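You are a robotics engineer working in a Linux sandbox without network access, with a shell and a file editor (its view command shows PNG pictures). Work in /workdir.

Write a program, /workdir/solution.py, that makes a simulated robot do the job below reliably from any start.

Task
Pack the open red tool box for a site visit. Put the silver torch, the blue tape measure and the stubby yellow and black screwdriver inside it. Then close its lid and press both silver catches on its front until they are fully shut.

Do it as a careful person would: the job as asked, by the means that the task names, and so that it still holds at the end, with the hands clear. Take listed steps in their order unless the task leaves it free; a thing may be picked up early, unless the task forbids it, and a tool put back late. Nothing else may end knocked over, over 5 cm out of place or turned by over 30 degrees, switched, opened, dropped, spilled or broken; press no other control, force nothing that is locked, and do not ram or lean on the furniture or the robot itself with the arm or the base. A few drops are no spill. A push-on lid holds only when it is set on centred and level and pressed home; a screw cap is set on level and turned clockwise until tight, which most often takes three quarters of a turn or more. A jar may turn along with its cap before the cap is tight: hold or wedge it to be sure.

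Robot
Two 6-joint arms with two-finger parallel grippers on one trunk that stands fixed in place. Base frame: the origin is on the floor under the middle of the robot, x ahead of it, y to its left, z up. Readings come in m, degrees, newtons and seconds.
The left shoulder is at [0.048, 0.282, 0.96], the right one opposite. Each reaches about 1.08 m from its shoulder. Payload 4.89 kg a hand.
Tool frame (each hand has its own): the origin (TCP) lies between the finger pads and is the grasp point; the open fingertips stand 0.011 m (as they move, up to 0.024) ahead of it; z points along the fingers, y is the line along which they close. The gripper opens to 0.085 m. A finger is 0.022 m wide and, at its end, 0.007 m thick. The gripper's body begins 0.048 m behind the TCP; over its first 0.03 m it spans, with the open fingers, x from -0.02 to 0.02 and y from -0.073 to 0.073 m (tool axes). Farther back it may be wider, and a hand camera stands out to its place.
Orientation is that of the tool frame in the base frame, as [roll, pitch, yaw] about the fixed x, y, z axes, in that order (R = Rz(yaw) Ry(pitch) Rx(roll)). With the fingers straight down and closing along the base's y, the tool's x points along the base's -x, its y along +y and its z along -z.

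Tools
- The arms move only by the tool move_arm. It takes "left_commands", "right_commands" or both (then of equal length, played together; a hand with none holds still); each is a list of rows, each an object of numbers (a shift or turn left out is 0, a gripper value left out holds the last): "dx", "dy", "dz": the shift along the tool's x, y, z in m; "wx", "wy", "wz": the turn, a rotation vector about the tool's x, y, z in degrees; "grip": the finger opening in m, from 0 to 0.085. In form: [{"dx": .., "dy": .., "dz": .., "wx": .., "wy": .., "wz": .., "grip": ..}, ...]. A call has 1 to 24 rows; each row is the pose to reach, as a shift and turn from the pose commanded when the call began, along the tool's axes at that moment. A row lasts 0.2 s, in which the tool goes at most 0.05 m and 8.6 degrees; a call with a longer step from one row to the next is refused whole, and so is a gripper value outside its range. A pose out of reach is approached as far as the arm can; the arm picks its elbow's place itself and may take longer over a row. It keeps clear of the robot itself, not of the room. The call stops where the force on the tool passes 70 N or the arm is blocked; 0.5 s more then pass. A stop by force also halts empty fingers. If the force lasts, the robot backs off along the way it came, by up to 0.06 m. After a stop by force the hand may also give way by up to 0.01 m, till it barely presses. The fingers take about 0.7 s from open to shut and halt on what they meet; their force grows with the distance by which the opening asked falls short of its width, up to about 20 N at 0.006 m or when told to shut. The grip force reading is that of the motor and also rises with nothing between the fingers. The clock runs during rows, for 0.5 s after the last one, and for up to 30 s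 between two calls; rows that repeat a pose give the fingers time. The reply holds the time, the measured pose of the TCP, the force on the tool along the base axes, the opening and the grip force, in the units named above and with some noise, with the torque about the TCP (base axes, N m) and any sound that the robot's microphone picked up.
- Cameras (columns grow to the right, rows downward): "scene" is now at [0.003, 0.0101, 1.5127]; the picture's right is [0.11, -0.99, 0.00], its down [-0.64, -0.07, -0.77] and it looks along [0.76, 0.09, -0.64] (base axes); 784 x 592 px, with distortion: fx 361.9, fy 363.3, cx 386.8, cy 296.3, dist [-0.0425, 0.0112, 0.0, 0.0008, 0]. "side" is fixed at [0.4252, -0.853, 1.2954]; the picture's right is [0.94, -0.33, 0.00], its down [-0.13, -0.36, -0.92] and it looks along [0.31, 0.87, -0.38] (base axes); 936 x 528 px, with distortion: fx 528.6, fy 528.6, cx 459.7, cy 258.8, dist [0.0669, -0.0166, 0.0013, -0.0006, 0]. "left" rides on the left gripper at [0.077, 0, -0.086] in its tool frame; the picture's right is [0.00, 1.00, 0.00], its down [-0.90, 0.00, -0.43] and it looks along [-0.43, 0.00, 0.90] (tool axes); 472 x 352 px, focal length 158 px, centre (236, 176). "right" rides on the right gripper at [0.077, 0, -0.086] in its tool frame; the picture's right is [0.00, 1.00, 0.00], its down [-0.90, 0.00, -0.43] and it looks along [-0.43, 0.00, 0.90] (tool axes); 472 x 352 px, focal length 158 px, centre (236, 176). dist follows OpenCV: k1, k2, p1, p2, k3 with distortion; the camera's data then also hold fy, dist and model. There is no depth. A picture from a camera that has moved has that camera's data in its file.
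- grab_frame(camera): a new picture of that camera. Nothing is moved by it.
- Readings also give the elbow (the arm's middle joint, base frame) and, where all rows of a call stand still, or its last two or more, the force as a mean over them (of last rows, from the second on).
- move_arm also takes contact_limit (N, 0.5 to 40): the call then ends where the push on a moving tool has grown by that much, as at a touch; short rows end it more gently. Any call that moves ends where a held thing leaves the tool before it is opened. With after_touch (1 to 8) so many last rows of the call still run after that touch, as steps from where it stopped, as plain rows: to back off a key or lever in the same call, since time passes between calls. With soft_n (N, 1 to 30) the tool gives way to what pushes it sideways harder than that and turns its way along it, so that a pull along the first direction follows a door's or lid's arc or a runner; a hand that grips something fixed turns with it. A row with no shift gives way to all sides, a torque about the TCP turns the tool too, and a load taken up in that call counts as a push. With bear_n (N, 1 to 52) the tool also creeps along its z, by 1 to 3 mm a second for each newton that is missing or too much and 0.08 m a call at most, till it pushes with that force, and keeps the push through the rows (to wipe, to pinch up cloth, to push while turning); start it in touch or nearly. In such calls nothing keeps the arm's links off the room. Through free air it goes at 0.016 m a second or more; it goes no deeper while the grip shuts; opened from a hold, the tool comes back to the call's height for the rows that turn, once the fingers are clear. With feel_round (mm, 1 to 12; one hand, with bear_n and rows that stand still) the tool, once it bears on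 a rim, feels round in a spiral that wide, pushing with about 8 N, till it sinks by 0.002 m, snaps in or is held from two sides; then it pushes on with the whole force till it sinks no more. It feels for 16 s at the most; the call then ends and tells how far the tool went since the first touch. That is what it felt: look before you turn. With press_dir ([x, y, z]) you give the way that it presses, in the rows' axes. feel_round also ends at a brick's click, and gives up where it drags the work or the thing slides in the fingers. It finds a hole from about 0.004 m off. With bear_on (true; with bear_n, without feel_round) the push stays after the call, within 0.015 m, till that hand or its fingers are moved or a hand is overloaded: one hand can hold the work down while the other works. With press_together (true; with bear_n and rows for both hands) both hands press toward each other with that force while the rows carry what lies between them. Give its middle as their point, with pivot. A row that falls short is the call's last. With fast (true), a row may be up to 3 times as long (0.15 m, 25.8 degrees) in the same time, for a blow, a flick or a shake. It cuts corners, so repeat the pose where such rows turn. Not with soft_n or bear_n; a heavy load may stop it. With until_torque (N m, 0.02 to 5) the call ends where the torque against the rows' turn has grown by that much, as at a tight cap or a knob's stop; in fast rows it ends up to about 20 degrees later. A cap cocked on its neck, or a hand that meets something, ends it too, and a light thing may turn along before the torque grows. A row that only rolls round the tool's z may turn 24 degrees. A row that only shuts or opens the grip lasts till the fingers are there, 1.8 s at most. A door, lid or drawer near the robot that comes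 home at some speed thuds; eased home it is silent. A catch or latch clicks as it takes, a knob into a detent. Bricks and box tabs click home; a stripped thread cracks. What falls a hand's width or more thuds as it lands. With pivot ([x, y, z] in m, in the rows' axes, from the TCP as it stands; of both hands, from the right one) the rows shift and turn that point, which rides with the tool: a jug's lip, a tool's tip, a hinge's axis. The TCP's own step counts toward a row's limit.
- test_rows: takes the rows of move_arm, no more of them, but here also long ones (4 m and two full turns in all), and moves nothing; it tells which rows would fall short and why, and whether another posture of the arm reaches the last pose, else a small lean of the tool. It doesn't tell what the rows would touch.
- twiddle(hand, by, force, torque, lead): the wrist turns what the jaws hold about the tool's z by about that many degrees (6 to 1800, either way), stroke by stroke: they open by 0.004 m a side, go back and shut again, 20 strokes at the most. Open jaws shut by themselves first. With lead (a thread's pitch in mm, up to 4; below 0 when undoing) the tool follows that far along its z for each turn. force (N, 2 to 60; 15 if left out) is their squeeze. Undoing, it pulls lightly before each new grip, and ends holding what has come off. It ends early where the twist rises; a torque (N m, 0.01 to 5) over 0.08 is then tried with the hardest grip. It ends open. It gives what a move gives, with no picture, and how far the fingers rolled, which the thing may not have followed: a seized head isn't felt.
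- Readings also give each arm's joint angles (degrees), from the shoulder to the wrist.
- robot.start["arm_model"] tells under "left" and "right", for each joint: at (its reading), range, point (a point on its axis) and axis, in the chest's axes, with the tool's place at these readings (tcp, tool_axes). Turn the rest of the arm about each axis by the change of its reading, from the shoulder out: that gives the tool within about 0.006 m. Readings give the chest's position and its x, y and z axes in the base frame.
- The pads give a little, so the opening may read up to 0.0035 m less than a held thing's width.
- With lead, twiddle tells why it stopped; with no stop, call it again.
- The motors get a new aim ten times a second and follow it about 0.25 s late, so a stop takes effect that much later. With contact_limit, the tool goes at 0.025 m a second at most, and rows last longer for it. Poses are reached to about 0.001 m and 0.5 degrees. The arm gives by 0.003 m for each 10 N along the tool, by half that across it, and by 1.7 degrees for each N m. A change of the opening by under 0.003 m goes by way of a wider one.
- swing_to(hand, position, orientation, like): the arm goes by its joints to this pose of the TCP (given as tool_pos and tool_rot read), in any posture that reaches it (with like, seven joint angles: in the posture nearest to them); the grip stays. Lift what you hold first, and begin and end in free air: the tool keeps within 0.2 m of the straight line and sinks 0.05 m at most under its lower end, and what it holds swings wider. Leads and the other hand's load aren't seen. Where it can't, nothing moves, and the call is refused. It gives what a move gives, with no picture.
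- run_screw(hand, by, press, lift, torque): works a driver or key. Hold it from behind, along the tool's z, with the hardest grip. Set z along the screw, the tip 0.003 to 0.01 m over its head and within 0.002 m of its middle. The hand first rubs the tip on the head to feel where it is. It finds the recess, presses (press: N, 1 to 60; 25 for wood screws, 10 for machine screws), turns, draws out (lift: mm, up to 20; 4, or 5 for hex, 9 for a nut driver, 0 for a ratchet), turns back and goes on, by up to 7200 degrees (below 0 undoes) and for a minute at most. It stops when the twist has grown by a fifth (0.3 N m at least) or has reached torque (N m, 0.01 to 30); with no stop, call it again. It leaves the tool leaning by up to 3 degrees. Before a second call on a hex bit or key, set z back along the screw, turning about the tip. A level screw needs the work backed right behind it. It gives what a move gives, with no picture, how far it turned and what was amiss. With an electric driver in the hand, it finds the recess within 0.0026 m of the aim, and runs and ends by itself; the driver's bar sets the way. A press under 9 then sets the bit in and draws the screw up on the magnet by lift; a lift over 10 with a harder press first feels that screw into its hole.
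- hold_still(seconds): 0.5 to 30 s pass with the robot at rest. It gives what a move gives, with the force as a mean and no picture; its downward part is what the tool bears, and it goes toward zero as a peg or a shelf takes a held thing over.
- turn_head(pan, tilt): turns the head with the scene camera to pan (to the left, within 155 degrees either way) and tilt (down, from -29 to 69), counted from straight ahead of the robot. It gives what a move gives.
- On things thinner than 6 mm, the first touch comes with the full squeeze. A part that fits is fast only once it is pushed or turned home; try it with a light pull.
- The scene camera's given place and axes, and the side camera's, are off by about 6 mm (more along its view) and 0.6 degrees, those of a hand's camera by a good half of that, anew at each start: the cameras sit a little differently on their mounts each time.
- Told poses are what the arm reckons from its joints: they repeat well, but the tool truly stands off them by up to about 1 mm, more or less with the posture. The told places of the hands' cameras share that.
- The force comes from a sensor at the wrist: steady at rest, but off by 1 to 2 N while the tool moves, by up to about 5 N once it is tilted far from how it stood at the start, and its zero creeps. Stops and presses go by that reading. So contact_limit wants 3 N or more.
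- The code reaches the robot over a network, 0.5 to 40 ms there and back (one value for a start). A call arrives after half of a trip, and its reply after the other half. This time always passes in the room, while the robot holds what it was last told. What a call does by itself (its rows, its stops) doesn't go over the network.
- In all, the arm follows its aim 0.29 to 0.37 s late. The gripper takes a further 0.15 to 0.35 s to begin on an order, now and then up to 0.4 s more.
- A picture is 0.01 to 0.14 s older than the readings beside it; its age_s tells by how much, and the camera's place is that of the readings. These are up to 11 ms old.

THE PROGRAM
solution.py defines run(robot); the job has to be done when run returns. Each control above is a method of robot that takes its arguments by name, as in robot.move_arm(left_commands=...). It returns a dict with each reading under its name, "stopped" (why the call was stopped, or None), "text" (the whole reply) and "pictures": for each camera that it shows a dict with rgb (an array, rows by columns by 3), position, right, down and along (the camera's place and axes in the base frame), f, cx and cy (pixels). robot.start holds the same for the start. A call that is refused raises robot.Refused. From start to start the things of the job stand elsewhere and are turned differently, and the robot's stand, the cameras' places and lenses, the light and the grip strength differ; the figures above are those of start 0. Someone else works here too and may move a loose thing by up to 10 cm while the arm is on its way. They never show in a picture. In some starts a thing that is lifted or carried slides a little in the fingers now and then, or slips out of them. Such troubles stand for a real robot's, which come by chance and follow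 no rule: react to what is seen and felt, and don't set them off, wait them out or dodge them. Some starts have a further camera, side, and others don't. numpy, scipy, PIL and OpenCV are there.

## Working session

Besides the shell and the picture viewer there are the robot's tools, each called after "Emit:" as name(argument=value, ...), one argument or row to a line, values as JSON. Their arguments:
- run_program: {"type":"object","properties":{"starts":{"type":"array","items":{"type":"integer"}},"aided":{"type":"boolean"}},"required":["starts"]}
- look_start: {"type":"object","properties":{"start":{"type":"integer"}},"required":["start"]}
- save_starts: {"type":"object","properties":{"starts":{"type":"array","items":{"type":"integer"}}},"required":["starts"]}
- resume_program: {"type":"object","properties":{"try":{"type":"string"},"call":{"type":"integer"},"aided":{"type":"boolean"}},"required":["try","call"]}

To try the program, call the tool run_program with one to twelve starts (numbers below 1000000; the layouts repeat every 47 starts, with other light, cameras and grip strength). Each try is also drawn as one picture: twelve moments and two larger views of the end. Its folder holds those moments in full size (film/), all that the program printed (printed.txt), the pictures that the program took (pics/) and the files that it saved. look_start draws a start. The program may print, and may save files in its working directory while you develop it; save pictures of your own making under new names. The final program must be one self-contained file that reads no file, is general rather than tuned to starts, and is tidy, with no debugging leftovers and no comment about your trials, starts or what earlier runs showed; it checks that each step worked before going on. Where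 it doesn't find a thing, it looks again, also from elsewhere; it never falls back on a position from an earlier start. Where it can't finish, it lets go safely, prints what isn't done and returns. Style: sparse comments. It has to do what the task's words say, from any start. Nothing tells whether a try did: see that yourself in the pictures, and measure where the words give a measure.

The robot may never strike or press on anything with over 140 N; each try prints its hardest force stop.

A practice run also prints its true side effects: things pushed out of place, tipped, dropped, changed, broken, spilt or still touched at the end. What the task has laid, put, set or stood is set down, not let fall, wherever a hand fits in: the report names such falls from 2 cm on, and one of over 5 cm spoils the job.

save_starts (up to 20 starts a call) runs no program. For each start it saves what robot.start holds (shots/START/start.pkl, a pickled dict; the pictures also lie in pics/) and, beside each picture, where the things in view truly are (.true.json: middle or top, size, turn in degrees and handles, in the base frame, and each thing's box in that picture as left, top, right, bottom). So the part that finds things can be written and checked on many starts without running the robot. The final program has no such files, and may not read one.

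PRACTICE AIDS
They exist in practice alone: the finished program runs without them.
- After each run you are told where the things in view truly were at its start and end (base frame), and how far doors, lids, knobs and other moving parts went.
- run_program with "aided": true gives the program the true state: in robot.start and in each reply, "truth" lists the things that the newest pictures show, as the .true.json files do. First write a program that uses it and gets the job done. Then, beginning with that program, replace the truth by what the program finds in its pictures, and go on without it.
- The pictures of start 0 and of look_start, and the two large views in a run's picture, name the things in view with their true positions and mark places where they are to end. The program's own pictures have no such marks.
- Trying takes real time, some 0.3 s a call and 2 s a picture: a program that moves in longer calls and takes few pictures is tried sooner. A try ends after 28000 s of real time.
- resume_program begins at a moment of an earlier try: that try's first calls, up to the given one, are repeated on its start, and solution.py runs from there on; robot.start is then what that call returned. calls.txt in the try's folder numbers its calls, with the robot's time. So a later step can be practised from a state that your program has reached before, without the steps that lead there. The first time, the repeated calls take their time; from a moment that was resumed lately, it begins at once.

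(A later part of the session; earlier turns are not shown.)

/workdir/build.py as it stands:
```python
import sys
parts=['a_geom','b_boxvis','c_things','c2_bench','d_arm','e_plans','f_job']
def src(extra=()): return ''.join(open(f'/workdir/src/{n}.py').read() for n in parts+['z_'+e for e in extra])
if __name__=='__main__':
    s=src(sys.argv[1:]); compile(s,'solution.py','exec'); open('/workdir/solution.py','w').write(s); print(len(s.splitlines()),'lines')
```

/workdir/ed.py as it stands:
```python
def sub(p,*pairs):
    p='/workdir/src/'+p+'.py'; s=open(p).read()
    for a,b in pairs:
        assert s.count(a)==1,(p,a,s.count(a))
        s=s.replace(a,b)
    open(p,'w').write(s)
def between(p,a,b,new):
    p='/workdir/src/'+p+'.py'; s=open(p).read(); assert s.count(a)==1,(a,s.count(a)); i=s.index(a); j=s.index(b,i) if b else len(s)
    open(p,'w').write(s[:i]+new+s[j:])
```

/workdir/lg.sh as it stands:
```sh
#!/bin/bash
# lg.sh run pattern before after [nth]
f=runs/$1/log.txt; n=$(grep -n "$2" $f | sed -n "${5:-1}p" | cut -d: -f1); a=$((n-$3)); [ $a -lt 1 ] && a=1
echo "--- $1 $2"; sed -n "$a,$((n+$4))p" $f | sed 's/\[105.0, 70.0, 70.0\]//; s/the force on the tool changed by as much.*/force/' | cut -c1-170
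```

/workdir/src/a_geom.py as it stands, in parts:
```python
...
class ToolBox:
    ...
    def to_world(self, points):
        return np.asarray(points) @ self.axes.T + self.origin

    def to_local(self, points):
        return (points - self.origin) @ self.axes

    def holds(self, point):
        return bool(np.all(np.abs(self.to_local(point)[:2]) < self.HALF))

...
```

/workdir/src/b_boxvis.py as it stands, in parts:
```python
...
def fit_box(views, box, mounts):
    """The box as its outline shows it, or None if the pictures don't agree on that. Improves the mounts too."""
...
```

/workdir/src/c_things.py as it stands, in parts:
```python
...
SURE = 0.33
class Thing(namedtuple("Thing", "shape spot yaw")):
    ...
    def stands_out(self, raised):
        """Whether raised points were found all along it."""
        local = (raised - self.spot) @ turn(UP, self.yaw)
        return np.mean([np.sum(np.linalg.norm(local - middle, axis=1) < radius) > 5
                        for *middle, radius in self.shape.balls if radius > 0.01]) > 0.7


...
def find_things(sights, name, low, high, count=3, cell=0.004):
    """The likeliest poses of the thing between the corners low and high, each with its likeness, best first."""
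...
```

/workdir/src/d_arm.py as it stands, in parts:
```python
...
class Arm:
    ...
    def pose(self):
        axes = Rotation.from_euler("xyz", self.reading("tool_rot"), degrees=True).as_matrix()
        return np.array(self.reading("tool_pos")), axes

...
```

Emit:
run_program(
  starts=[12,14,16,17,18,19,20,21,22,23],
  aided=true,
)

```text
start 12: the program ran to its end; ended at 394 s after 183 calls; force stops 0; side effects: none; picture: runs/018_start12/film.png
truly, at the start (base frame, m): torch middle [0.704, -0.279, 0.732], turned 58.0 degrees; tool box middle [0.814, 0.028, 0.777], turned 171.0 degrees; tape measure middle [0.797, -0.423, 0.743], turned 65.0 degrees; stubby screwdriver middle [0.83, 0.36, 0.726], turned 79.0 degrees; tool box lid middle [0.789, -0.121, 0.942], turned to 105.0 degrees (shut 0.0, open 105.0); left tool box catch middle [0.955, 0.142, 0.812], turned to 70.0 degrees (shut 0.0, open 70.0); right tool box catch middle [0.718, 0.182, 0.812], turned to 70.0 degrees (shut 0.0, open 70.0)
truly, at the end (base frame, m): torch middle [0.818, 0.026, 0.736], turned -167.0 degrees; tool box middle [0.814, 0.028, 0.777], turned 171.0 degrees; tape measure middle [0.936, -0.034, 0.747], turned 135.0 degrees; stubby screwdriver middle [0.682, 0.074, 0.73], turned 122.0 degrees; tool box lid middle [0.813, 0.022, 0.859], turned to -0.0 degrees (shut 0.0, open 105.0); left tool box catch middle [0.951, 0.118, 0.843], turned to 0.0 degrees (shut 0.0, open 70.0); right tool box catch middle [0.714, 0.157, 0.843], turned to 0.0 degrees (shut 0.0, open 70.0)
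truly, parts that move: tool box lid turns from 0 (shut) to 105 (open) degrees: 105 at the start, -0 to 105 on the way, -0 at the end; left tool box catch turns from 0 (shut) to 70 (open) degrees: 70 at the start, -0 to 70 on the way, 0 at the end; right tool box catch turns from 0 (shut) to 70 (open) degrees: 70 at the start, -0 to 70 on the way, 0 at the end; emergency stop button slides from 0 (shut) to 8 (open) mm: 0 at the start, 0 to 0 on the way, 0 at the end; speed dial turns from 0 (shut) to 260 (open) degrees: 0 at the start, 0 to 0 on the way, 0 at the end; sliding vice jaw slides from -78 (shut) to 32 (open) mm: 0 at the start, 0 to 0 on the way, 0 at the end; vice handle turns from 0 (shut) to -360 (open) degrees: -0.7 at the start, -0.7 to -0.7 on the way, -0.7 at the end; spindle collet turns from 0 (shut) to 360 (open) degrees: 0 at the start, 0 to 0 on the way, 0 at the end
Done.

start 14: the program ran to its end; ended at 286 s after 128 calls; force stops 0; side effects: none; picture: runs/018_start14/film.png
truly, at the start (base frame, m): torch middle [0.736, -0.402, 0.732], turned -66.0 degrees; tool box middle [0.78, 0.081, 0.777], turned -10.0 degrees; tape measure middle [0.642, -0.492, 0.743], turned -92.0 degrees; stubby screwdriver middle [0.744, 0.425, 0.726], turned -139.0 degrees; tool box lid middle [0.805, 0.23, 0.942], turned to 105.0 degrees (shut 0.0, open 105.0); left tool box catch middle [0.639, -0.033, 0.812], turned to 70.0 degrees (shut 0.0, open 70.0); right tool box catch middle [0.876, -0.073, 0.812], turned to 70.0 degrees (shut 0.0, open 70.0)
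truly, at the end (base frame, m): torch middle [0.777, 0.086, 0.736], turned -38.0 degrees; tool box middle [0.78, 0.081, 0.777], turned -10.0 degrees; tape measure middle [0.911, 0.094, 0.747], turned 26.0 degrees; stubby screwdriver middle [0.655, 0.124, 0.73], turned -40.0 degrees; tool box lid middle [0.781, 0.087, 0.859], turned to -0.0 degrees (shut 0.0, open 105.0); left tool box catch middle [0.643, -0.009, 0.843], turned to 0.0 degrees (shut 0.0, open 70.0); right tool box catch middle [0.88, -0.049, 0.843], turned to 0.0 degrees (shut 0.0, open 70.0)
truly, parts that move: tool box lid turns from 0 (shut) to 105 (open) degrees: 105 at the start, -0 to 105 on the way, -0 at the end; left tool box catch turns from 0 (shut) to 70 (open) degrees: 70 at the start, -0 to 70 on the way, 0 at the end; right tool box catch turns from 0 (shut) to 70 (open) degrees: 70 at the start, -0 to 70 on the way, 0 at the end; vice handle turns from 0 (shut) to -360 (open) degrees: -0.7 at the start, -0.7 to -0.7 on the way, -0.7 at the end; sliding vice jaw slides from -78 (shut) to 32 (open) mm: 0 at the start, 0 to 0 on the way, 0 at the end; spindle collet turns from 0 (shut) to 360 (open) degrees: 0 at the start, 0 to 0 on the way, 0 at the end; emergency stop button slides from 0 (shut) to 8 (open) mm: 0 at the start, 0 to 0 on the way, 0 at the end; speed dial turns from 0 (shut) to 260 (open) degrees: 0 at the start, 0 to 0 on the way, 0 at the end
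Done.

start 16: the program ran to its end; ended at 287 s after 131 calls; force stops 0; side effects: none; picture: runs/018_start16/film.png
truly, at the start (base frame, m): torch middle [0.877, -0.365, 0.732], turned -80.0 degrees; tool box middle [0.814, 0.108, 0.777], turned -86.0 degrees; tape measure middle [0.841, -0.208, 0.743], turned 157.0 degrees; stubby screwdriver middle [0.882, 0.558, 0.726], turned 61.0 degrees; tool box lid middle [0.965, 0.117, 0.942], turned to 105.0 degrees (shut 0.0, open 105.0); left tool box catch middle [0.671, 0.219, 0.812], turned to 70.0 degrees (shut 0.0, open 70.0); right tool box catch middle [0.686, -0.021, 0.812], turned to 70.0 degrees (shut 0.0, open 70.0)
truly, at the end (base frame, m): torch middle [0.828, 0.108, 0.736], turned -115.0 degrees; tool box middle [0.814, 0.108, 0.777], turned -86.0 degrees; tape measure middle [0.86, -0.023, 0.747], turned 131.0 degrees; stubby screwdriver middle [0.8, 0.245, 0.73], turned 139.0 degrees; tool box lid middle [0.82, 0.108, 0.859], turned to -0.0 degrees (shut 0.0, open 105.0); left tool box catch middle [0.695, 0.22, 0.843], turned to 0.0 degrees (shut 0.0, open 70.0); right tool box catch middle [0.711, -0.019, 0.843], turned to 0.0 degrees (shut 0.0, open 70.0)
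truly, parts that move: tool box lid turns from 0 (shut) to 105 (open) degrees: 105 at the start, -0 to 105 on the way, -0 at the end; left tool box catch turns from 0 (shut) to 70 (open) degrees: 70 at the start, -0 to 70 on the way, 0 at the end; right tool box catch turns from 0 (shut) to 70 (open) degrees: 70 at the start, -0 to 70 on the way, 0 at the end; vice handle turns from 0 (shut) to -360 (open) degrees: -0.7 at the start, -0.7 to -0.7 on the way, -0.7 at the end; sliding vice jaw slides from -78 (shut) to 32 (open) mm: 0 at the start, 0 to 0 on the way, 0 at the end; emergency stop button slides from 0 (shut) to 8 (open) mm: 0 at the start, 0 to 0 on the way, 0 at the end; speed dial turns from 0 (shut) to 260 (open) degrees: 0 at the start, 0 to 0 on the way, 0 at the end; run switch turns from 0 (shut) to 70 (open) degrees: 0 at the start, 0 to 0 on the way, 0 at the end
Done.

start 17: the program ran to its end; ended at 407 s after 184 calls; force stops 0; side effects: none; picture: runs/018_start17/film.png
truly, at the start (base frame, m): torch middle [0.657, -0.271, 0.732], turned 85.0 degrees; tool box middle [0.756, 0.065, 0.777], turned 16.0 degrees; tape measure middle [0.808, -0.295, 0.743], turned 32.0 degrees; stubby screwdriver middle [0.677, 0.462, 0.726], turned -34.0 degrees; tool box lid middle [0.715, 0.21, 0.942], turned to 105.0 degrees (shut 0.0, open 105.0); left tool box catch middle [0.677, -0.098, 0.812], turned to 70.0 degrees (shut 0.0, open 70.0); right tool box catch middle [0.908, -0.033, 0.812], turned to 70.0 degrees (shut 0.0, open 70.0)
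truly, at the end (base frame, m): torch middle [0.751, 0.075, 0.736], turned -19.0 degrees; tool box middle [0.756, 0.065, 0.777], turned 16.0 degrees; tape measure middle [0.634, 0.037, 0.747], turned 167.0 degrees; stubby screwdriver middle [0.872, 0.148, 0.73], turned 54.0 degrees; tool box lid middle [0.754, 0.071, 0.859], turned to -0.0 degrees (shut 0.0, open 105.0); left tool box catch middle [0.671, -0.074, 0.843], turned to 0.0 degrees (shut 0.0, open 70.0); right tool box catch middle [0.902, -0.009, 0.843], turned to 0.0 degrees (shut 0.0, open 70.0)
truly, parts that move: tool box lid turns from 0 (shut) to 105 (open) degrees: 105 at the start, -0 to 105 on the way, -0 at the end; left tool box catch turns from 0 (shut) to 70 (open) degrees: 70 at the start, -0 to 70 on the way, 0 at the end; right tool box catch turns from 0 (shut) to 70 (open) degrees: 70 at the start, -0 to 70 on the way, 0 at the end; vice handle turns from 0 (shut) to -360 (open) degrees: -0.7 at the start, -0.7 to -0.7 on the way, -0.7 at the end; sliding vice jaw slides from -78 (shut) to 32 (open) mm: 0 at the start, 0 to 0 on the way, 0 at the end; emergency stop button slides from 0 (shut) to 8 (open) mm: 0 at the start, 0 to 0 on the way, 0 at the end; speed dial turns from 0 (shut) to 260 (open) degrees: 0 at the start, 0 to 0 on the way, 0 at the end; run switch turns from 0 (shut) to 70 (open) degrees: 0 at the start, 0 to 0 on the way, 0 at the end
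the grip missed the screwdriver
Done.

start 18: the program ran to its end; ended at 304 s after 141 calls; force stops 0; side effects: none; picture: runs/018_start18/film.png
truly, at the start (base frame, m): torch middle [0.634, -0.351, 0.732], turned 95.0 degrees; tool box middle [0.733, 0.024, 0.777], turned 95.0 degrees; tape measure middle [0.654, -0.527, 0.743], turned 133.0 degrees; stubby screwdriver middle [0.655, 0.388, 0.726], turned 66.0 degrees; tool box lid middle [0.583, 0.012, 0.942], turned to 105.0 degrees (shut 0.0, open 105.0); left tool box catch middle [0.879, -0.084, 0.812], turned to 70.0 degrees (shut 0.0, open 70.0); right tool box catch middle [0.858, 0.156, 0.812], turned to 70.0 degrees (shut 0.0, open 70.0)
truly, at the end (base frame, m): torch middle [0.704, 0.017, 0.736], turned 110.0 degrees; tool box middle [0.733, 0.024, 0.777], turned 95.0 degrees; tape measure middle [0.744, -0.116, 0.747], turned 49.0 degrees; stubby screwdriver middle [0.7, 0.144, 0.73], turned -51.0 degrees; tool box lid middle [0.727, 0.024, 0.859], turned to -0.0 degrees (shut 0.0, open 105.0); left tool box catch middle [0.854, -0.086, 0.843], turned to 0.0 degrees (shut 0.0, open 70.0); right tool box catch middle [0.834, 0.153, 0.843], turned to 0.0 degrees (shut 0.0, open 70.0)
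truly, parts that move: tool box lid turns from 0 (shut) to 105 (open) degrees: 105 at the start, -0 to 105 on the way, -0 at the end; left tool box catch turns from 0 (shut) to 70 (open) degrees: 70 at the start, -0 to 70 on the way, 0 at the end; right tool box catch turns from 0 (shut) to 70 (open) degrees: 70 at the start, -0 to 70 on the way, 0 at the end; vice handle turns from 0 (shut) to -360 (open) degrees: -0.7 at the start, -0.7 to -0.7 on the way, -0.7 at the end; sliding vice jaw slides from -78 (shut) to 32 (open) mm: 0 at the start, 0 to 0 on the way, 0 at the end; emergency stop button slides from 0 (shut) to 8 (open) mm: 0 at the start, 0 to 0 on the way, 0 at the end; speed dial turns from 0 (shut) to 260 (open) degrees: 0 at the start, 0 to 0 on the way, 0 at the end; run switch turns from 0 (shut) to 70 (open) degrees: 0 at the start, 0 to 0 on the way, 0 at the end
the torch has moved
Done.

start 19: the program ran to its end; ended at 277 s after 129 calls; force stops 0; side effects: none; picture: runs/018_start19/film.png
truly, at the start (base frame, m): torch middle [0.771, -0.492, 0.732], turned 72.0 degrees; tool box middle [0.753, 0.0, 0.777], turned -90.0 degrees; tape measure middle [0.64, -0.438, 0.743], turned 87.0 degrees; stubby screwdriver middle [0.757, 0.399, 0.726], turned 56.0 degrees; tool box lid middle [0.904, 0.0, 0.942], turned to 105.0 degrees (shut 0.0, open 105.0); left tool box catch middle [0.617, 0.12, 0.812], turned to 70.0 degrees (shut 0.0, open 70.0); right tool box catch middle [0.617, -0.12, 0.812], turned to 70.0 degrees (shut 0.0, open 70.0)
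truly, at the end (base frame, m): torch middle [0.766, -0.001, 0.736], turned 110.0 degrees; tool box middle [0.753, 0.0, 0.777], turned -90.0 degrees; tape measure middle [0.726, -0.138, 0.747], turned 43.0 degrees; stubby screwdriver middle [0.8, 0.133, 0.73], turned 52.0 degrees; tool box lid middle [0.759, 0.0, 0.859], turned to -0.0 degrees (shut 0.0, open 105.0); left tool box catch middle [0.642, 0.12, 0.843], turned to 0.0 degrees (shut 0.0, open 70.0); right tool box catch middle [0.642, -0.12, 0.843], turned to 0.0 degrees (shut 0.0, open 70.0); emergency stop button middle [0.721, 0.668, 0.837], slid to 0.0 (shut 0.0, open 0.008)
truly, parts that move: tool box lid turns from 0 (shut) to 105 (open) degrees: 105 at the start, -0 to 105 on the way, -0 at the end; left tool box catch turns from 0 (shut) to 70 (open) degrees: 70 at the start, -0 to 70 on the way, 0 at the end; right tool box catch turns from 0 (shut) to 70 (open) degrees: 70 at the start, -0 to 70 on the way, 0 at the end; emergency stop button slides from 0 (shut) to 8 (open) mm: 0 at the start, 0 to 0 on the way, 0 at the end; vice handle turns from 0 (shut) to -360 (open) degrees: -0.7 at the start, -0.7 to -0.7 on the way, -0.7 at the end; sliding vice jaw slides from -78 (shut) to 32 (open) mm: 0 at the start, 0 to 0 on the way, 0 at the end; spindle collet turns from 0 (shut) to 360 (open) degrees: 0 at the start, 0 to 0 on the way, 0 at the end; speed dial turns from 0 (shut) to 260 (open) degrees: 0 at the start, 0 to 0 on the way, 0 at the end
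Done.

start 20: the program ran to its end; ended at 284 s after 130 calls; force stops 0; side effects: none; picture: runs/018_start20/film.png
truly, at the start (base frame, m): torch middle [0.773, -0.356, 0.732], turned 52.0 degrees; tool box middle [0.803, 0.05, 0.777], turned -90.0 degrees; tape measure middle [0.648, -0.22, 0.743], turned 64.0 degrees; stubby screwdriver middle [0.79, 0.597, 0.726], turned 91.0 degrees; tool box lid middle [0.954, 0.05, 0.942], turned to 105.0 degrees (shut 0.0, open 105.0); left tool box catch middle [0.667, 0.17, 0.812], turned to 70.0 degrees (shut 0.0, open 70.0); right tool box catch middle [0.667, -0.07, 0.812], turned to 70.0 degrees (shut 0.0, open 70.0)
truly, at the end (base frame, m): torch middle [0.818, 0.056, 0.736], turned -102.0 degrees; tool box middle [0.803, 0.05, 0.777], turned -90.0 degrees; tape measure middle [0.846, -0.091, 0.747], turned -39.0 degrees; stubby screwdriver middle [0.774, 0.186, 0.73], turned 133.0 degrees; tool box lid middle [0.809, 0.05, 0.859], turned to -0.0 degrees (shut 0.0, open 105.0); left tool box catch middle [0.692, 0.17, 0.843], turned to 0.0 degrees (shut 0.0, open 70.0); right tool box catch middle [0.692, -0.07, 0.843], turned to 0.0 degrees (shut 0.0, open 70.0)
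truly, parts that move: tool box lid turns from 0 (shut) to 105 (open) degrees: 105 at the start, -0 to 105 on the way, -0 at the end; left tool box catch turns from 0 (shut) to 70 (open) degrees: 70 at the start, -0 to 70 on the way, 0 at the end; right tool box catch turns from 0 (shut) to 70 (open) degrees: 70 at the start, -0 to 70 on the way, 0 at the end; vice handle turns from 0 (shut) to -360 (open) degrees: -0.7 at the start, -0.7 to -0.7 on the way, -0.7 at the end; sliding vice jaw slides from -78 (shut) to 32 (open) mm: 0 at the start, 0 to 0 on the way, 0 at the end; spindle collet turns from 0 (shut) to 360 (open) degrees: 0 at the start, 0 to 0 on the way, 0 at the end; emergency stop button slides from 0 (shut) to 8 (open) mm: 0 at the start, 0 to 0 on the way, 0 at the end; speed dial turns from 0 (shut) to 260 (open) degrees: 0 at the start, 0 to 0 on the way, 0 at the end
Done.

start 21: the program ran to its end; ended at 303 s after 146 calls; force stops 0; side effects: none; picture: runs/018_start21/film.png
truly, at the start (base frame, m): torch middle [0.669, -0.282, 0.732], turned -103.0 degrees; tool box middle [0.693, 0.043, 0.777], turned -85.0 degrees; tape measure middle [0.816, -0.339, 0.743], turned 57.0 degrees; stubby screwdriver middle [0.768, 0.368, 0.726], turned 119.0 degrees; tool box lid middle [0.843, 0.056, 0.942], turned to 105.0 degrees (shut 0.0, open 105.0); left tool box catch middle [0.547, 0.151, 0.812], turned to 70.0 degrees (shut 0.0, open 70.0); right tool box catch middle [0.568, -0.088, 0.812], turned to 70.0 degrees (shut 0.0, open 70.0)
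truly, at the end (base frame, m): torch middle [0.698, 0.044, 0.736], turned 120.0 degrees; tool box middle [0.693, 0.043, 0.777], turned -85.0 degrees; tape measure middle [0.677, -0.083, 0.747], turned -128.0 degrees; stubby screwdriver middle [0.767, 0.048, 0.727], turned 115.0 degrees; tool box lid middle [0.699, 0.044, 0.859], turned to -0.0 degrees (shut 0.0, open 105.0); left tool box catch middle [0.572, 0.153, 0.843], turned to 0.0 degrees (shut 0.0, open 70.0); right tool box catch middle [0.593, -0.086, 0.843], turned to 0.0 degrees (shut 0.0, open 70.0)
truly, parts that move: tool box lid turns from 0 (shut) to 105 (open) degrees: 105 at the start, -0 to 105 on the way, -0 at the end; left tool box catch turns from 0 (shut) to 70 (open) degrees: 70 at the start, -0 to 70 on the way, 0 at the end; right tool box catch turns from 0 (shut) to 70 (open) degrees: 70 at the start, -0 to 70 on the way, 0 at the end; vice handle turns from 0 (shut) to -360 (open) degrees: -0.7 at the start, -0.7 to -0.7 on the way, -0.7 at the end; emergency stop button slides from 0 (shut) to 8 (open) mm: 0 at the start, 0 to 0 on the way, 0 at the end; spindle collet turns from 0 (shut) to 360 (open) degrees: 0 at the start, 0 to 0 on the way, 0 at the end; speed dial turns from 0 (shut) to 260 (open) degrees: 0 at the start, 0 to 0 on the way, 0 at the end; sliding vice jaw slides from -78 (shut) to 32 (open) mm: 0 at the start, 0 to 0 on the way, 0 at the end
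the load slipped out
Done.

start 22: the program ran to its end; ended at 345 s after 158 calls; force stops 0; side effects: none; picture: runs/018_start22/film.png
truly, at the start (base frame, m): torch middle [0.663, -0.244, 0.732], turned 169.0 degrees; tool box middle [0.706, 0.08, 0.777], turned 16.0 degrees; tape measure middle [0.601, -0.473, 0.743], turned 125.0 degrees; stubby screwdriver middle [0.769, 0.35, 0.726], turned 127.0 degrees; tool box lid middle [0.664, 0.225, 0.942], turned to 105.0 degrees (shut 0.0, open 105.0); left tool box catch middle [0.628, -0.084, 0.812], turned to 70.0 degrees (shut 0.0, open 70.0); right tool box catch middle [0.859, -0.017, 0.812], turned to 70.0 degrees (shut 0.0, open 70.0)
truly, at the end (base frame, m): torch middle [0.704, 0.084, 0.736], turned 174.0 degrees; tool box middle [0.706, 0.08, 0.777], turned 16.0 degrees; tape measure middle [0.585, 0.024, 0.747], turned -120.0 degrees; stubby screwdriver middle [0.822, 0.141, 0.73], turned 168.0 degrees; tool box lid middle [0.704, 0.086, 0.859], turned to -0.0 degrees (shut 0.0, open 105.0); left tool box catch middle [0.621, -0.06, 0.843], turned to 0.0 degrees (shut 0.0, open 70.0); right tool box catch middle [0.852, 0.006, 0.843], turned to 0.0 degrees (shut 0.0, open 70.0)
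truly, parts that move: tool box lid turns from 0 (shut) to 105 (open) degrees: 105 at the start, -0 to 105 on the way, -0 at the end; left tool box catch turns from 0 (shut) to 70 (open) degrees: 70 at the start, -0 to 70 on the way, 0 at the end; right tool box catch turns from 0 (shut) to 70 (open) degrees: 70 at the start, -0 to 70 on the way, 0 at the end; vice handle turns from 0 (shut) to -360 (open) degrees: -0.7 at the start, -0.7 to -0.7 on the way, -0.7 at the end; sliding vice jaw slides from -78 (shut) to 32 (open) mm: 0 at the start, 0 to 0 on the way, 0 at the end; emergency stop button slides from 0 (shut) to 8 (open) mm: 0 at the start, 0 to 0 on the way, 0 at the end; spindle collet turns from 0 (shut) to 360 (open) degrees: 0 at the start, 0 to 0 on the way, 0 at the end; speed dial turns from 0 (shut) to 260 (open) degrees: 0 at the start, 0 to 0 on the way, 0 at the end
Done.

start 23: the program ran to its end; ended at 433 s after 202 calls; force stops 0; side effects: none; picture: runs/018_start23/film.png
truly, at the start (base frame, m): torch middle [0.762, -0.453, 0.732], turned -102.0 degrees; tool box middle [0.706, -0.019, 0.777], turned 171.0 degrees; tape measure middle [0.586, -0.559, 0.743], turned -158.0 degrees; stubby screwdriver middle [0.601, 0.414, 0.726], turned -109.0 degrees; tool box lid middle [0.682, -0.168, 0.942], turned to 105.0 degrees (shut 0.0, open 105.0); left tool box catch middle [0.847, 0.096, 0.812], turned to 70.0 degrees (shut 0.0, open 70.0); right tool box catch middle [0.61, 0.134, 0.812], turned to 70.0 degrees (shut 0.0, open 70.0)
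truly, at the end (base frame, m): torch middle [0.706, -0.028, 0.736], turned 14.0 degrees; tool box middle [0.706, -0.019, 0.777], turned 171.0 degrees; tape measure middle [0.826, -0.08, 0.747], turned 133.0 degrees; stubby screwdriver middle [0.576, 0.026, 0.73], turned 120.0 degrees; tool box lid middle [0.705, -0.025, 0.859], turned to -0.0 degrees (shut 0.0, open 105.0); left tool box catch middle [0.843, 0.071, 0.843], turned to 0.0 degrees (shut 0.0, open 70.0); right tool box catch middle [0.606, 0.11, 0.843], turned to 0.0 degrees (shut 0.0, open 70.0); emergency stop button middle [0.721, 0.668, 0.837], slid to 0.0 (shut 0.0, open 0.008)
truly, parts that move: tool box lid turns from 0 (shut) to 105 (open) degrees: 105 at the start, -0 to 105 on the way, -0 at the end; left tool box catch turns from 0 (shut) to 70 (open) degrees: 70 at the start, -0 to 70 on the way, 0 at the end; right tool box catch turns from 0 (shut) to 70 (open) degrees: 70 at the start, -0 to 70 on the way, 0 at the end; emergency stop button slides from 0 (shut) to 8 (open) mm: 0 at the start, 0 to 0 on the way, 0 at the end; vice handle turns from 0 (shut) to -360 (open) degrees: -0.7 at the start, -0.7 to -0.7 on the way, -0.7 at the end; sliding vice jaw slides from -78 (shut) to 32 (open) mm: 0 at the start, 0 to 0 on the way, 0 at the end; spindle collet turns from 0 (shut) to 360 (open) degrees: 0 at the start, 0 to 0 on the way, 0 at the end; speed dial turns from 0 (shut) to 260 (open) degrees: 0 at the start, 0 to 0 on the way, 0 at the end
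the load slipped out
Done.
```

```bash
cd /workdir && python3 sumlog.py 018; ./lg.sh 018_start21 'TROUBLE' 9 14 | cut -c1-220; echo; ./lg.sh 018_start23 'TROUBLE' 7 16 | cut -c1-220; ./lg.sh 018_start18 'TROUBLE' 10 0 | cut -c1-220
```

```text
018_start12 boxerr 7 [1, 1, 2, 2] tr0* tr0 tr1* tr1 tr1 li1 pr0 pi0 pr0 pr1 pi2 pr0 []
018_start14 boxerr 2 [2, 2, 2, 2] tr0 tr1 tr7 li0 pr0 pi0 pr0 pr0 pi0 pr0 []
018_start16 boxerr 5 [1, 0, 1, 1] tr0 tr1 tr1 li3 pr0 pi0 pr0 pr0 pi0 pr0 []
018_start17 boxerr 7 [3, 3, 3, 4] tr0 tr0 tr0* tr0* tr2 li1 pr0 pi2 pr0 pr0 pi0 pr0 ['the grip missed the screwdriver']
018_start18 boxerr 6 [1, 1, 1, 1] tr2 tr1 tr2 tr1 li1 pr3 pi0 pr2 pr3 pi1 pr3 ['the torch has moved']
018_start19 boxerr 4 [1, 3, 2, 1] tr0 tr1 tr1 li2 pr0 pi0 pr0 pr0 pi0 pr0 []
018_start20 boxerr 3 [0, 2, 2, 2] tr0 tr2 tr1 li3 pr0 pi0 pr0 pr0 pi0 pr0 []
018_start21 boxerr 3 [1, 1, 2, 2] tr0 tr1 tr2 tr7 li1 pr0 pi0 pr0 pr0 pi0 pr0 [' the held thing left the tool; the comma@seek screwdr', 'the load slipped out']
018_start22 boxerr 3 [0, 0, 1, 1] tr0 tr1 tr0* tr1 li0 pr0 pi0 pr0 pr0 pi0 pr0 []
018_start23 boxerr 2 [2, 2, 2, 2] tr0* tr0 tr0* tr1 tr0 tr0 li0 pr0 pi0 pr0 pr0 pi0 pr0 [' the held thing left the tool; the comma@seek tape', 'the load slipped out']
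--- 018_start21 TROUBLE
159 plan_transfer left 1.6
159 route 5 [-18.3  31.3  87.2  -1.4  17.9 121.5]
163   mv l 3  0.063 t 114 [811. 363. 953.] gap 63.3 0.1 F [-1.0, -0.1, 0.6]   
163 route 2 [  12.9   36.9   94.2   -5.7  -16.1 -104.7]
165   mv l 13   t 118 [761. 373. 821.] gap 63.3 0.1 F [0.9, 0.4, 0.6]   
165 find screwdriver ['l'] pic 24 [(0.74, 0.033, [764.0, 365.0], 117)] ([0.768, 0.368, 0.726], 119.0, 0)
167   mv l 18 6  t 122 [774. 353. 740.] gap 63.3 0.0 F [0.8, -0.1, 0.3]   
169   mv l 3  0.0 t 124 [774. 353. 740.] gap 35.7 27.5 F [0.3, 0.0, 0.8]   
170   mv l 5   t 126 [761. 374. 820.] gap 0.0 20.3 F [0.6, -0.1, 0.0]   stopped in row 5 (left hand): the held thing left the tool; the commanded p
170 TROUBLE the load slipped out
170   mv l 3  0.0 t 127 [761. 374. 820.] gap 0.0 20.2 F [0.8, -0.1, -0.1]   
170 == seek screwdriver
170 look [760.7 373.9 710. ]
171 plan_vantage left 7.5
171 plan_vantage right 12.9
171 route 2 [  18.2   22.5   94.9   -3.9  -11.8 -106.4]
172   mv l 5   t 129 [712. 441. 943.] gap 0.0 19.7 F [0.8, 0.2, -0.1]   
173   mv l 3  0.085 t 131 [712. 441. 943.] gap 85.1 0.0 F [0.7, 0.0, 0.2]   
175   mv l 3   t 132 [710. 387. 953.] gap 85.1 0.0 F [0.4, 0.5, 0.2]   
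176   mv l 3   t 133 [764. 423. 953.] gap 85.1 0.0 F [0.6, 0.1, 0.1]   
178 box ['l', 'l', 'l', 's'] [698.3  41.8 185. ] 105 err [-2.  -2.2  0. ] moved False pic 28
183 find torch ['l', 'l', 'l'] pic 28 [(0.33, 0.04, [657.0, 140.0], 270)] ([0.698, 0.044, 0.736], 120.0, 0)
184 find tape measure ['l', 'l', 'l'] pic 28 [] ([0.677, -0.083, 0.747], -128.0, 1)
185 find screwdriver ['l', 'l', 'l'] pic 28 [(0.69, 0.033, [760.0, 367.0], 480), (0.69, 0.033, [760.0, 367.0], 120)] ([0.763, 0.367, 0.726], 120.0, 0)

--- 018_start23 TROUBLE
258   mv l 3  0.06 t 206 [687. 226. 952.] gap 60.0 0.1 F [0.8, -0.2, 1.0]   
258 route 2 [  3.1  26.7 105.5  -0.2  -9.3  84.1]
260   mv l 12   t 209 [651. 279. 837.] gap 60.0 0.1 F [-0.3, 0.1, 0.2]   
262 find tape measure ['l'] pic 38 [(0.71, 0.067, [653.0, 263.0], 102), (0.29, 0.036, [663.0, 267.0], 273)] ([0.652, 0.263, 0.743], 99.0, 1)
264   mv l 17 6  t 214 [652. 265. 754.] gap 60.0 0.0 F [0.0, 0.7, 0.4]   
266   mv l 3  0.0 t 216 [652. 265. 755.] gap 31.9 20.6 F [-0.2, 0.7, 1.0]   
267   mv l 5   t 218 [651. 280. 838.] gap 0.0 15.4 F [-0.1, 0.2, 0.3]   stopped in row 5 (left hand): the held thing left the tool; the commanded p
267 TROUBLE the load slipped out
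268   mv l 3  0.0 t 219 [651. 280. 838.] gap 0.0 15.1 F [0.2, 0.1, 0.2]   
268 == seek tape measure
268 look [650.7 279.5 710. ]
268 plan_vantage left 6.6
269 plan_vantage right 10.1
269 route 2 [-14.3  22.   94.9   0.   13.5  87.2]
270   mv l 5   t 221 [630. 195. 942.] gap 0.0 15.8 F [0.4, -0.2, 0.6]   
271   mv l 3  0.085 t 223 [630. 195. 942.] gap 85.2 0.0 F [0.8, -0.8, 0.4]   
273   mv l 3   t 224 [671. 232. 952.] gap 85.2 0.2 F [0.6, -1.2, 0.1]   
274   mv l 3   t 226 [608. 244. 952.] gap 85.2 0.2 F [1.1, -0.9, 0.0]   
276 box ['l', 'l', 'l', 's'] [704.1 -27.1  80.6] 105 err [-0.6 -0.9 -0.1] moved False pic 42
279 find torch ['l', 'l', 'l'] pic 42 [(0.29, 0.04, [559.0, 412.0], 450), (0.21, 0.04, [559.0, 374.0], 268)] ([0.706, -0.028, 0.736], 14.0, 0)
279 find tape measure ['l', 'l', 'l'] pic 42 [(0.65, 0.067, [651.0, 269.0], 99), (0.13, 0.036, [661.0, 278.0], 309)] ([0.652, 0.268, 0.743], 99.0, 1)
279 find screwdriver ['l', 'l', 'l'] pic 42 [(0.73, 0.033, [601.0, 411.0], 252), (0.73, 0.033, [601.0, 411.0], 252)] ([0.601, 0.414, 0.726], -109.0, 0)
279 seen {'tape measure', 'screwdriver'} clutter 6261
283 plan_transfer left 0.5
--- 018_start18 TROUBLE
20 find torch ['r', 'r', 'r'] pic 7 [(0.66, 0.04, [632.0, -356.0], 94), (0.65, 0.04, [631.0, -354.0], 456)] ([0.634, -0.351, 0.732], 95.0, 0)
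21 find tape measure ['r', 'r', 'r'] pic 7 [(0.6, 0.067, [647.0, -530.0], 490), (0.28, 0.036, [647.0, -527.0], 366)] ([0.654, -0.527, 0.743], 133.0, 1)
21 find screwdriver ['r', 'r', 'r'] pic 7 [] ([0.655, 0.388, 0.726], 66.0, 0)
21 seen {'torch', 'tape measure'} clutter 1334
26 plan_transfer right 2.4
27 route 5 [ 16.9  48.2  55.   11.7  18.1 -56.1]
31   mv r 3  0.057 t 21 [ 675. -390.  951.] gap 57.3 0.1 F [-1.1, -0.2, 1.5]   
31 route 2 [ -10.8   26.8  106.1    4.8    6.  -105.3]
34   mv r 14   t 25 [ 639. -368.  824.] gap 57.3 0.1 F [0.2, 0.1, 1.4]   
35 find torch ['r'] pic 8 [(0.6, 0.04, [642.0, -355.0], 93)] ([0.634, -0.351, 0.732], 95.0, 0)
35 TROUBLE the torch has moved
```

```bash
cd /workdir && export OMP_NUM_THREADS=1; python3 - <<'E'
from ed import sub, between
sub('f_job',('''        self.box = fit_box(views, box, self.mounts) or box
''','''        self.box = fit_box(views, box, self.mounts) or box
        for name in self.packed:
            shape, spot, yaw = self.things[name]
            self.things[name] = Thing(shape, self.box.to_world(before.to_local(spot)), yaw + self.box.pose[2] - before.pose[2])
'''),
('''            found = [thing for value, thing in find_things(sights, name, target[:2] - 0.2, target[:2] + 0.2)
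                     if value > SURE and (self.box.holds(thing.spot) or thing.stands_out(raised))]
''','''            known_elsewhere = name in self.things and np.abs(self.things[name].spot - target)[:2].max() > 0.2
            needed = 1.5 * SURE if known_elsewhere else SURE
            found = [thing for value, thing in find_things(sights, name, target[:2] - 0.2, target[:2] + 0.2)
                     if value > needed and (self.box.holds(thing.spot) or thing.stands_out(raised))]
'''))
E
python3 build.py dev
```

```text
1507 lines
```

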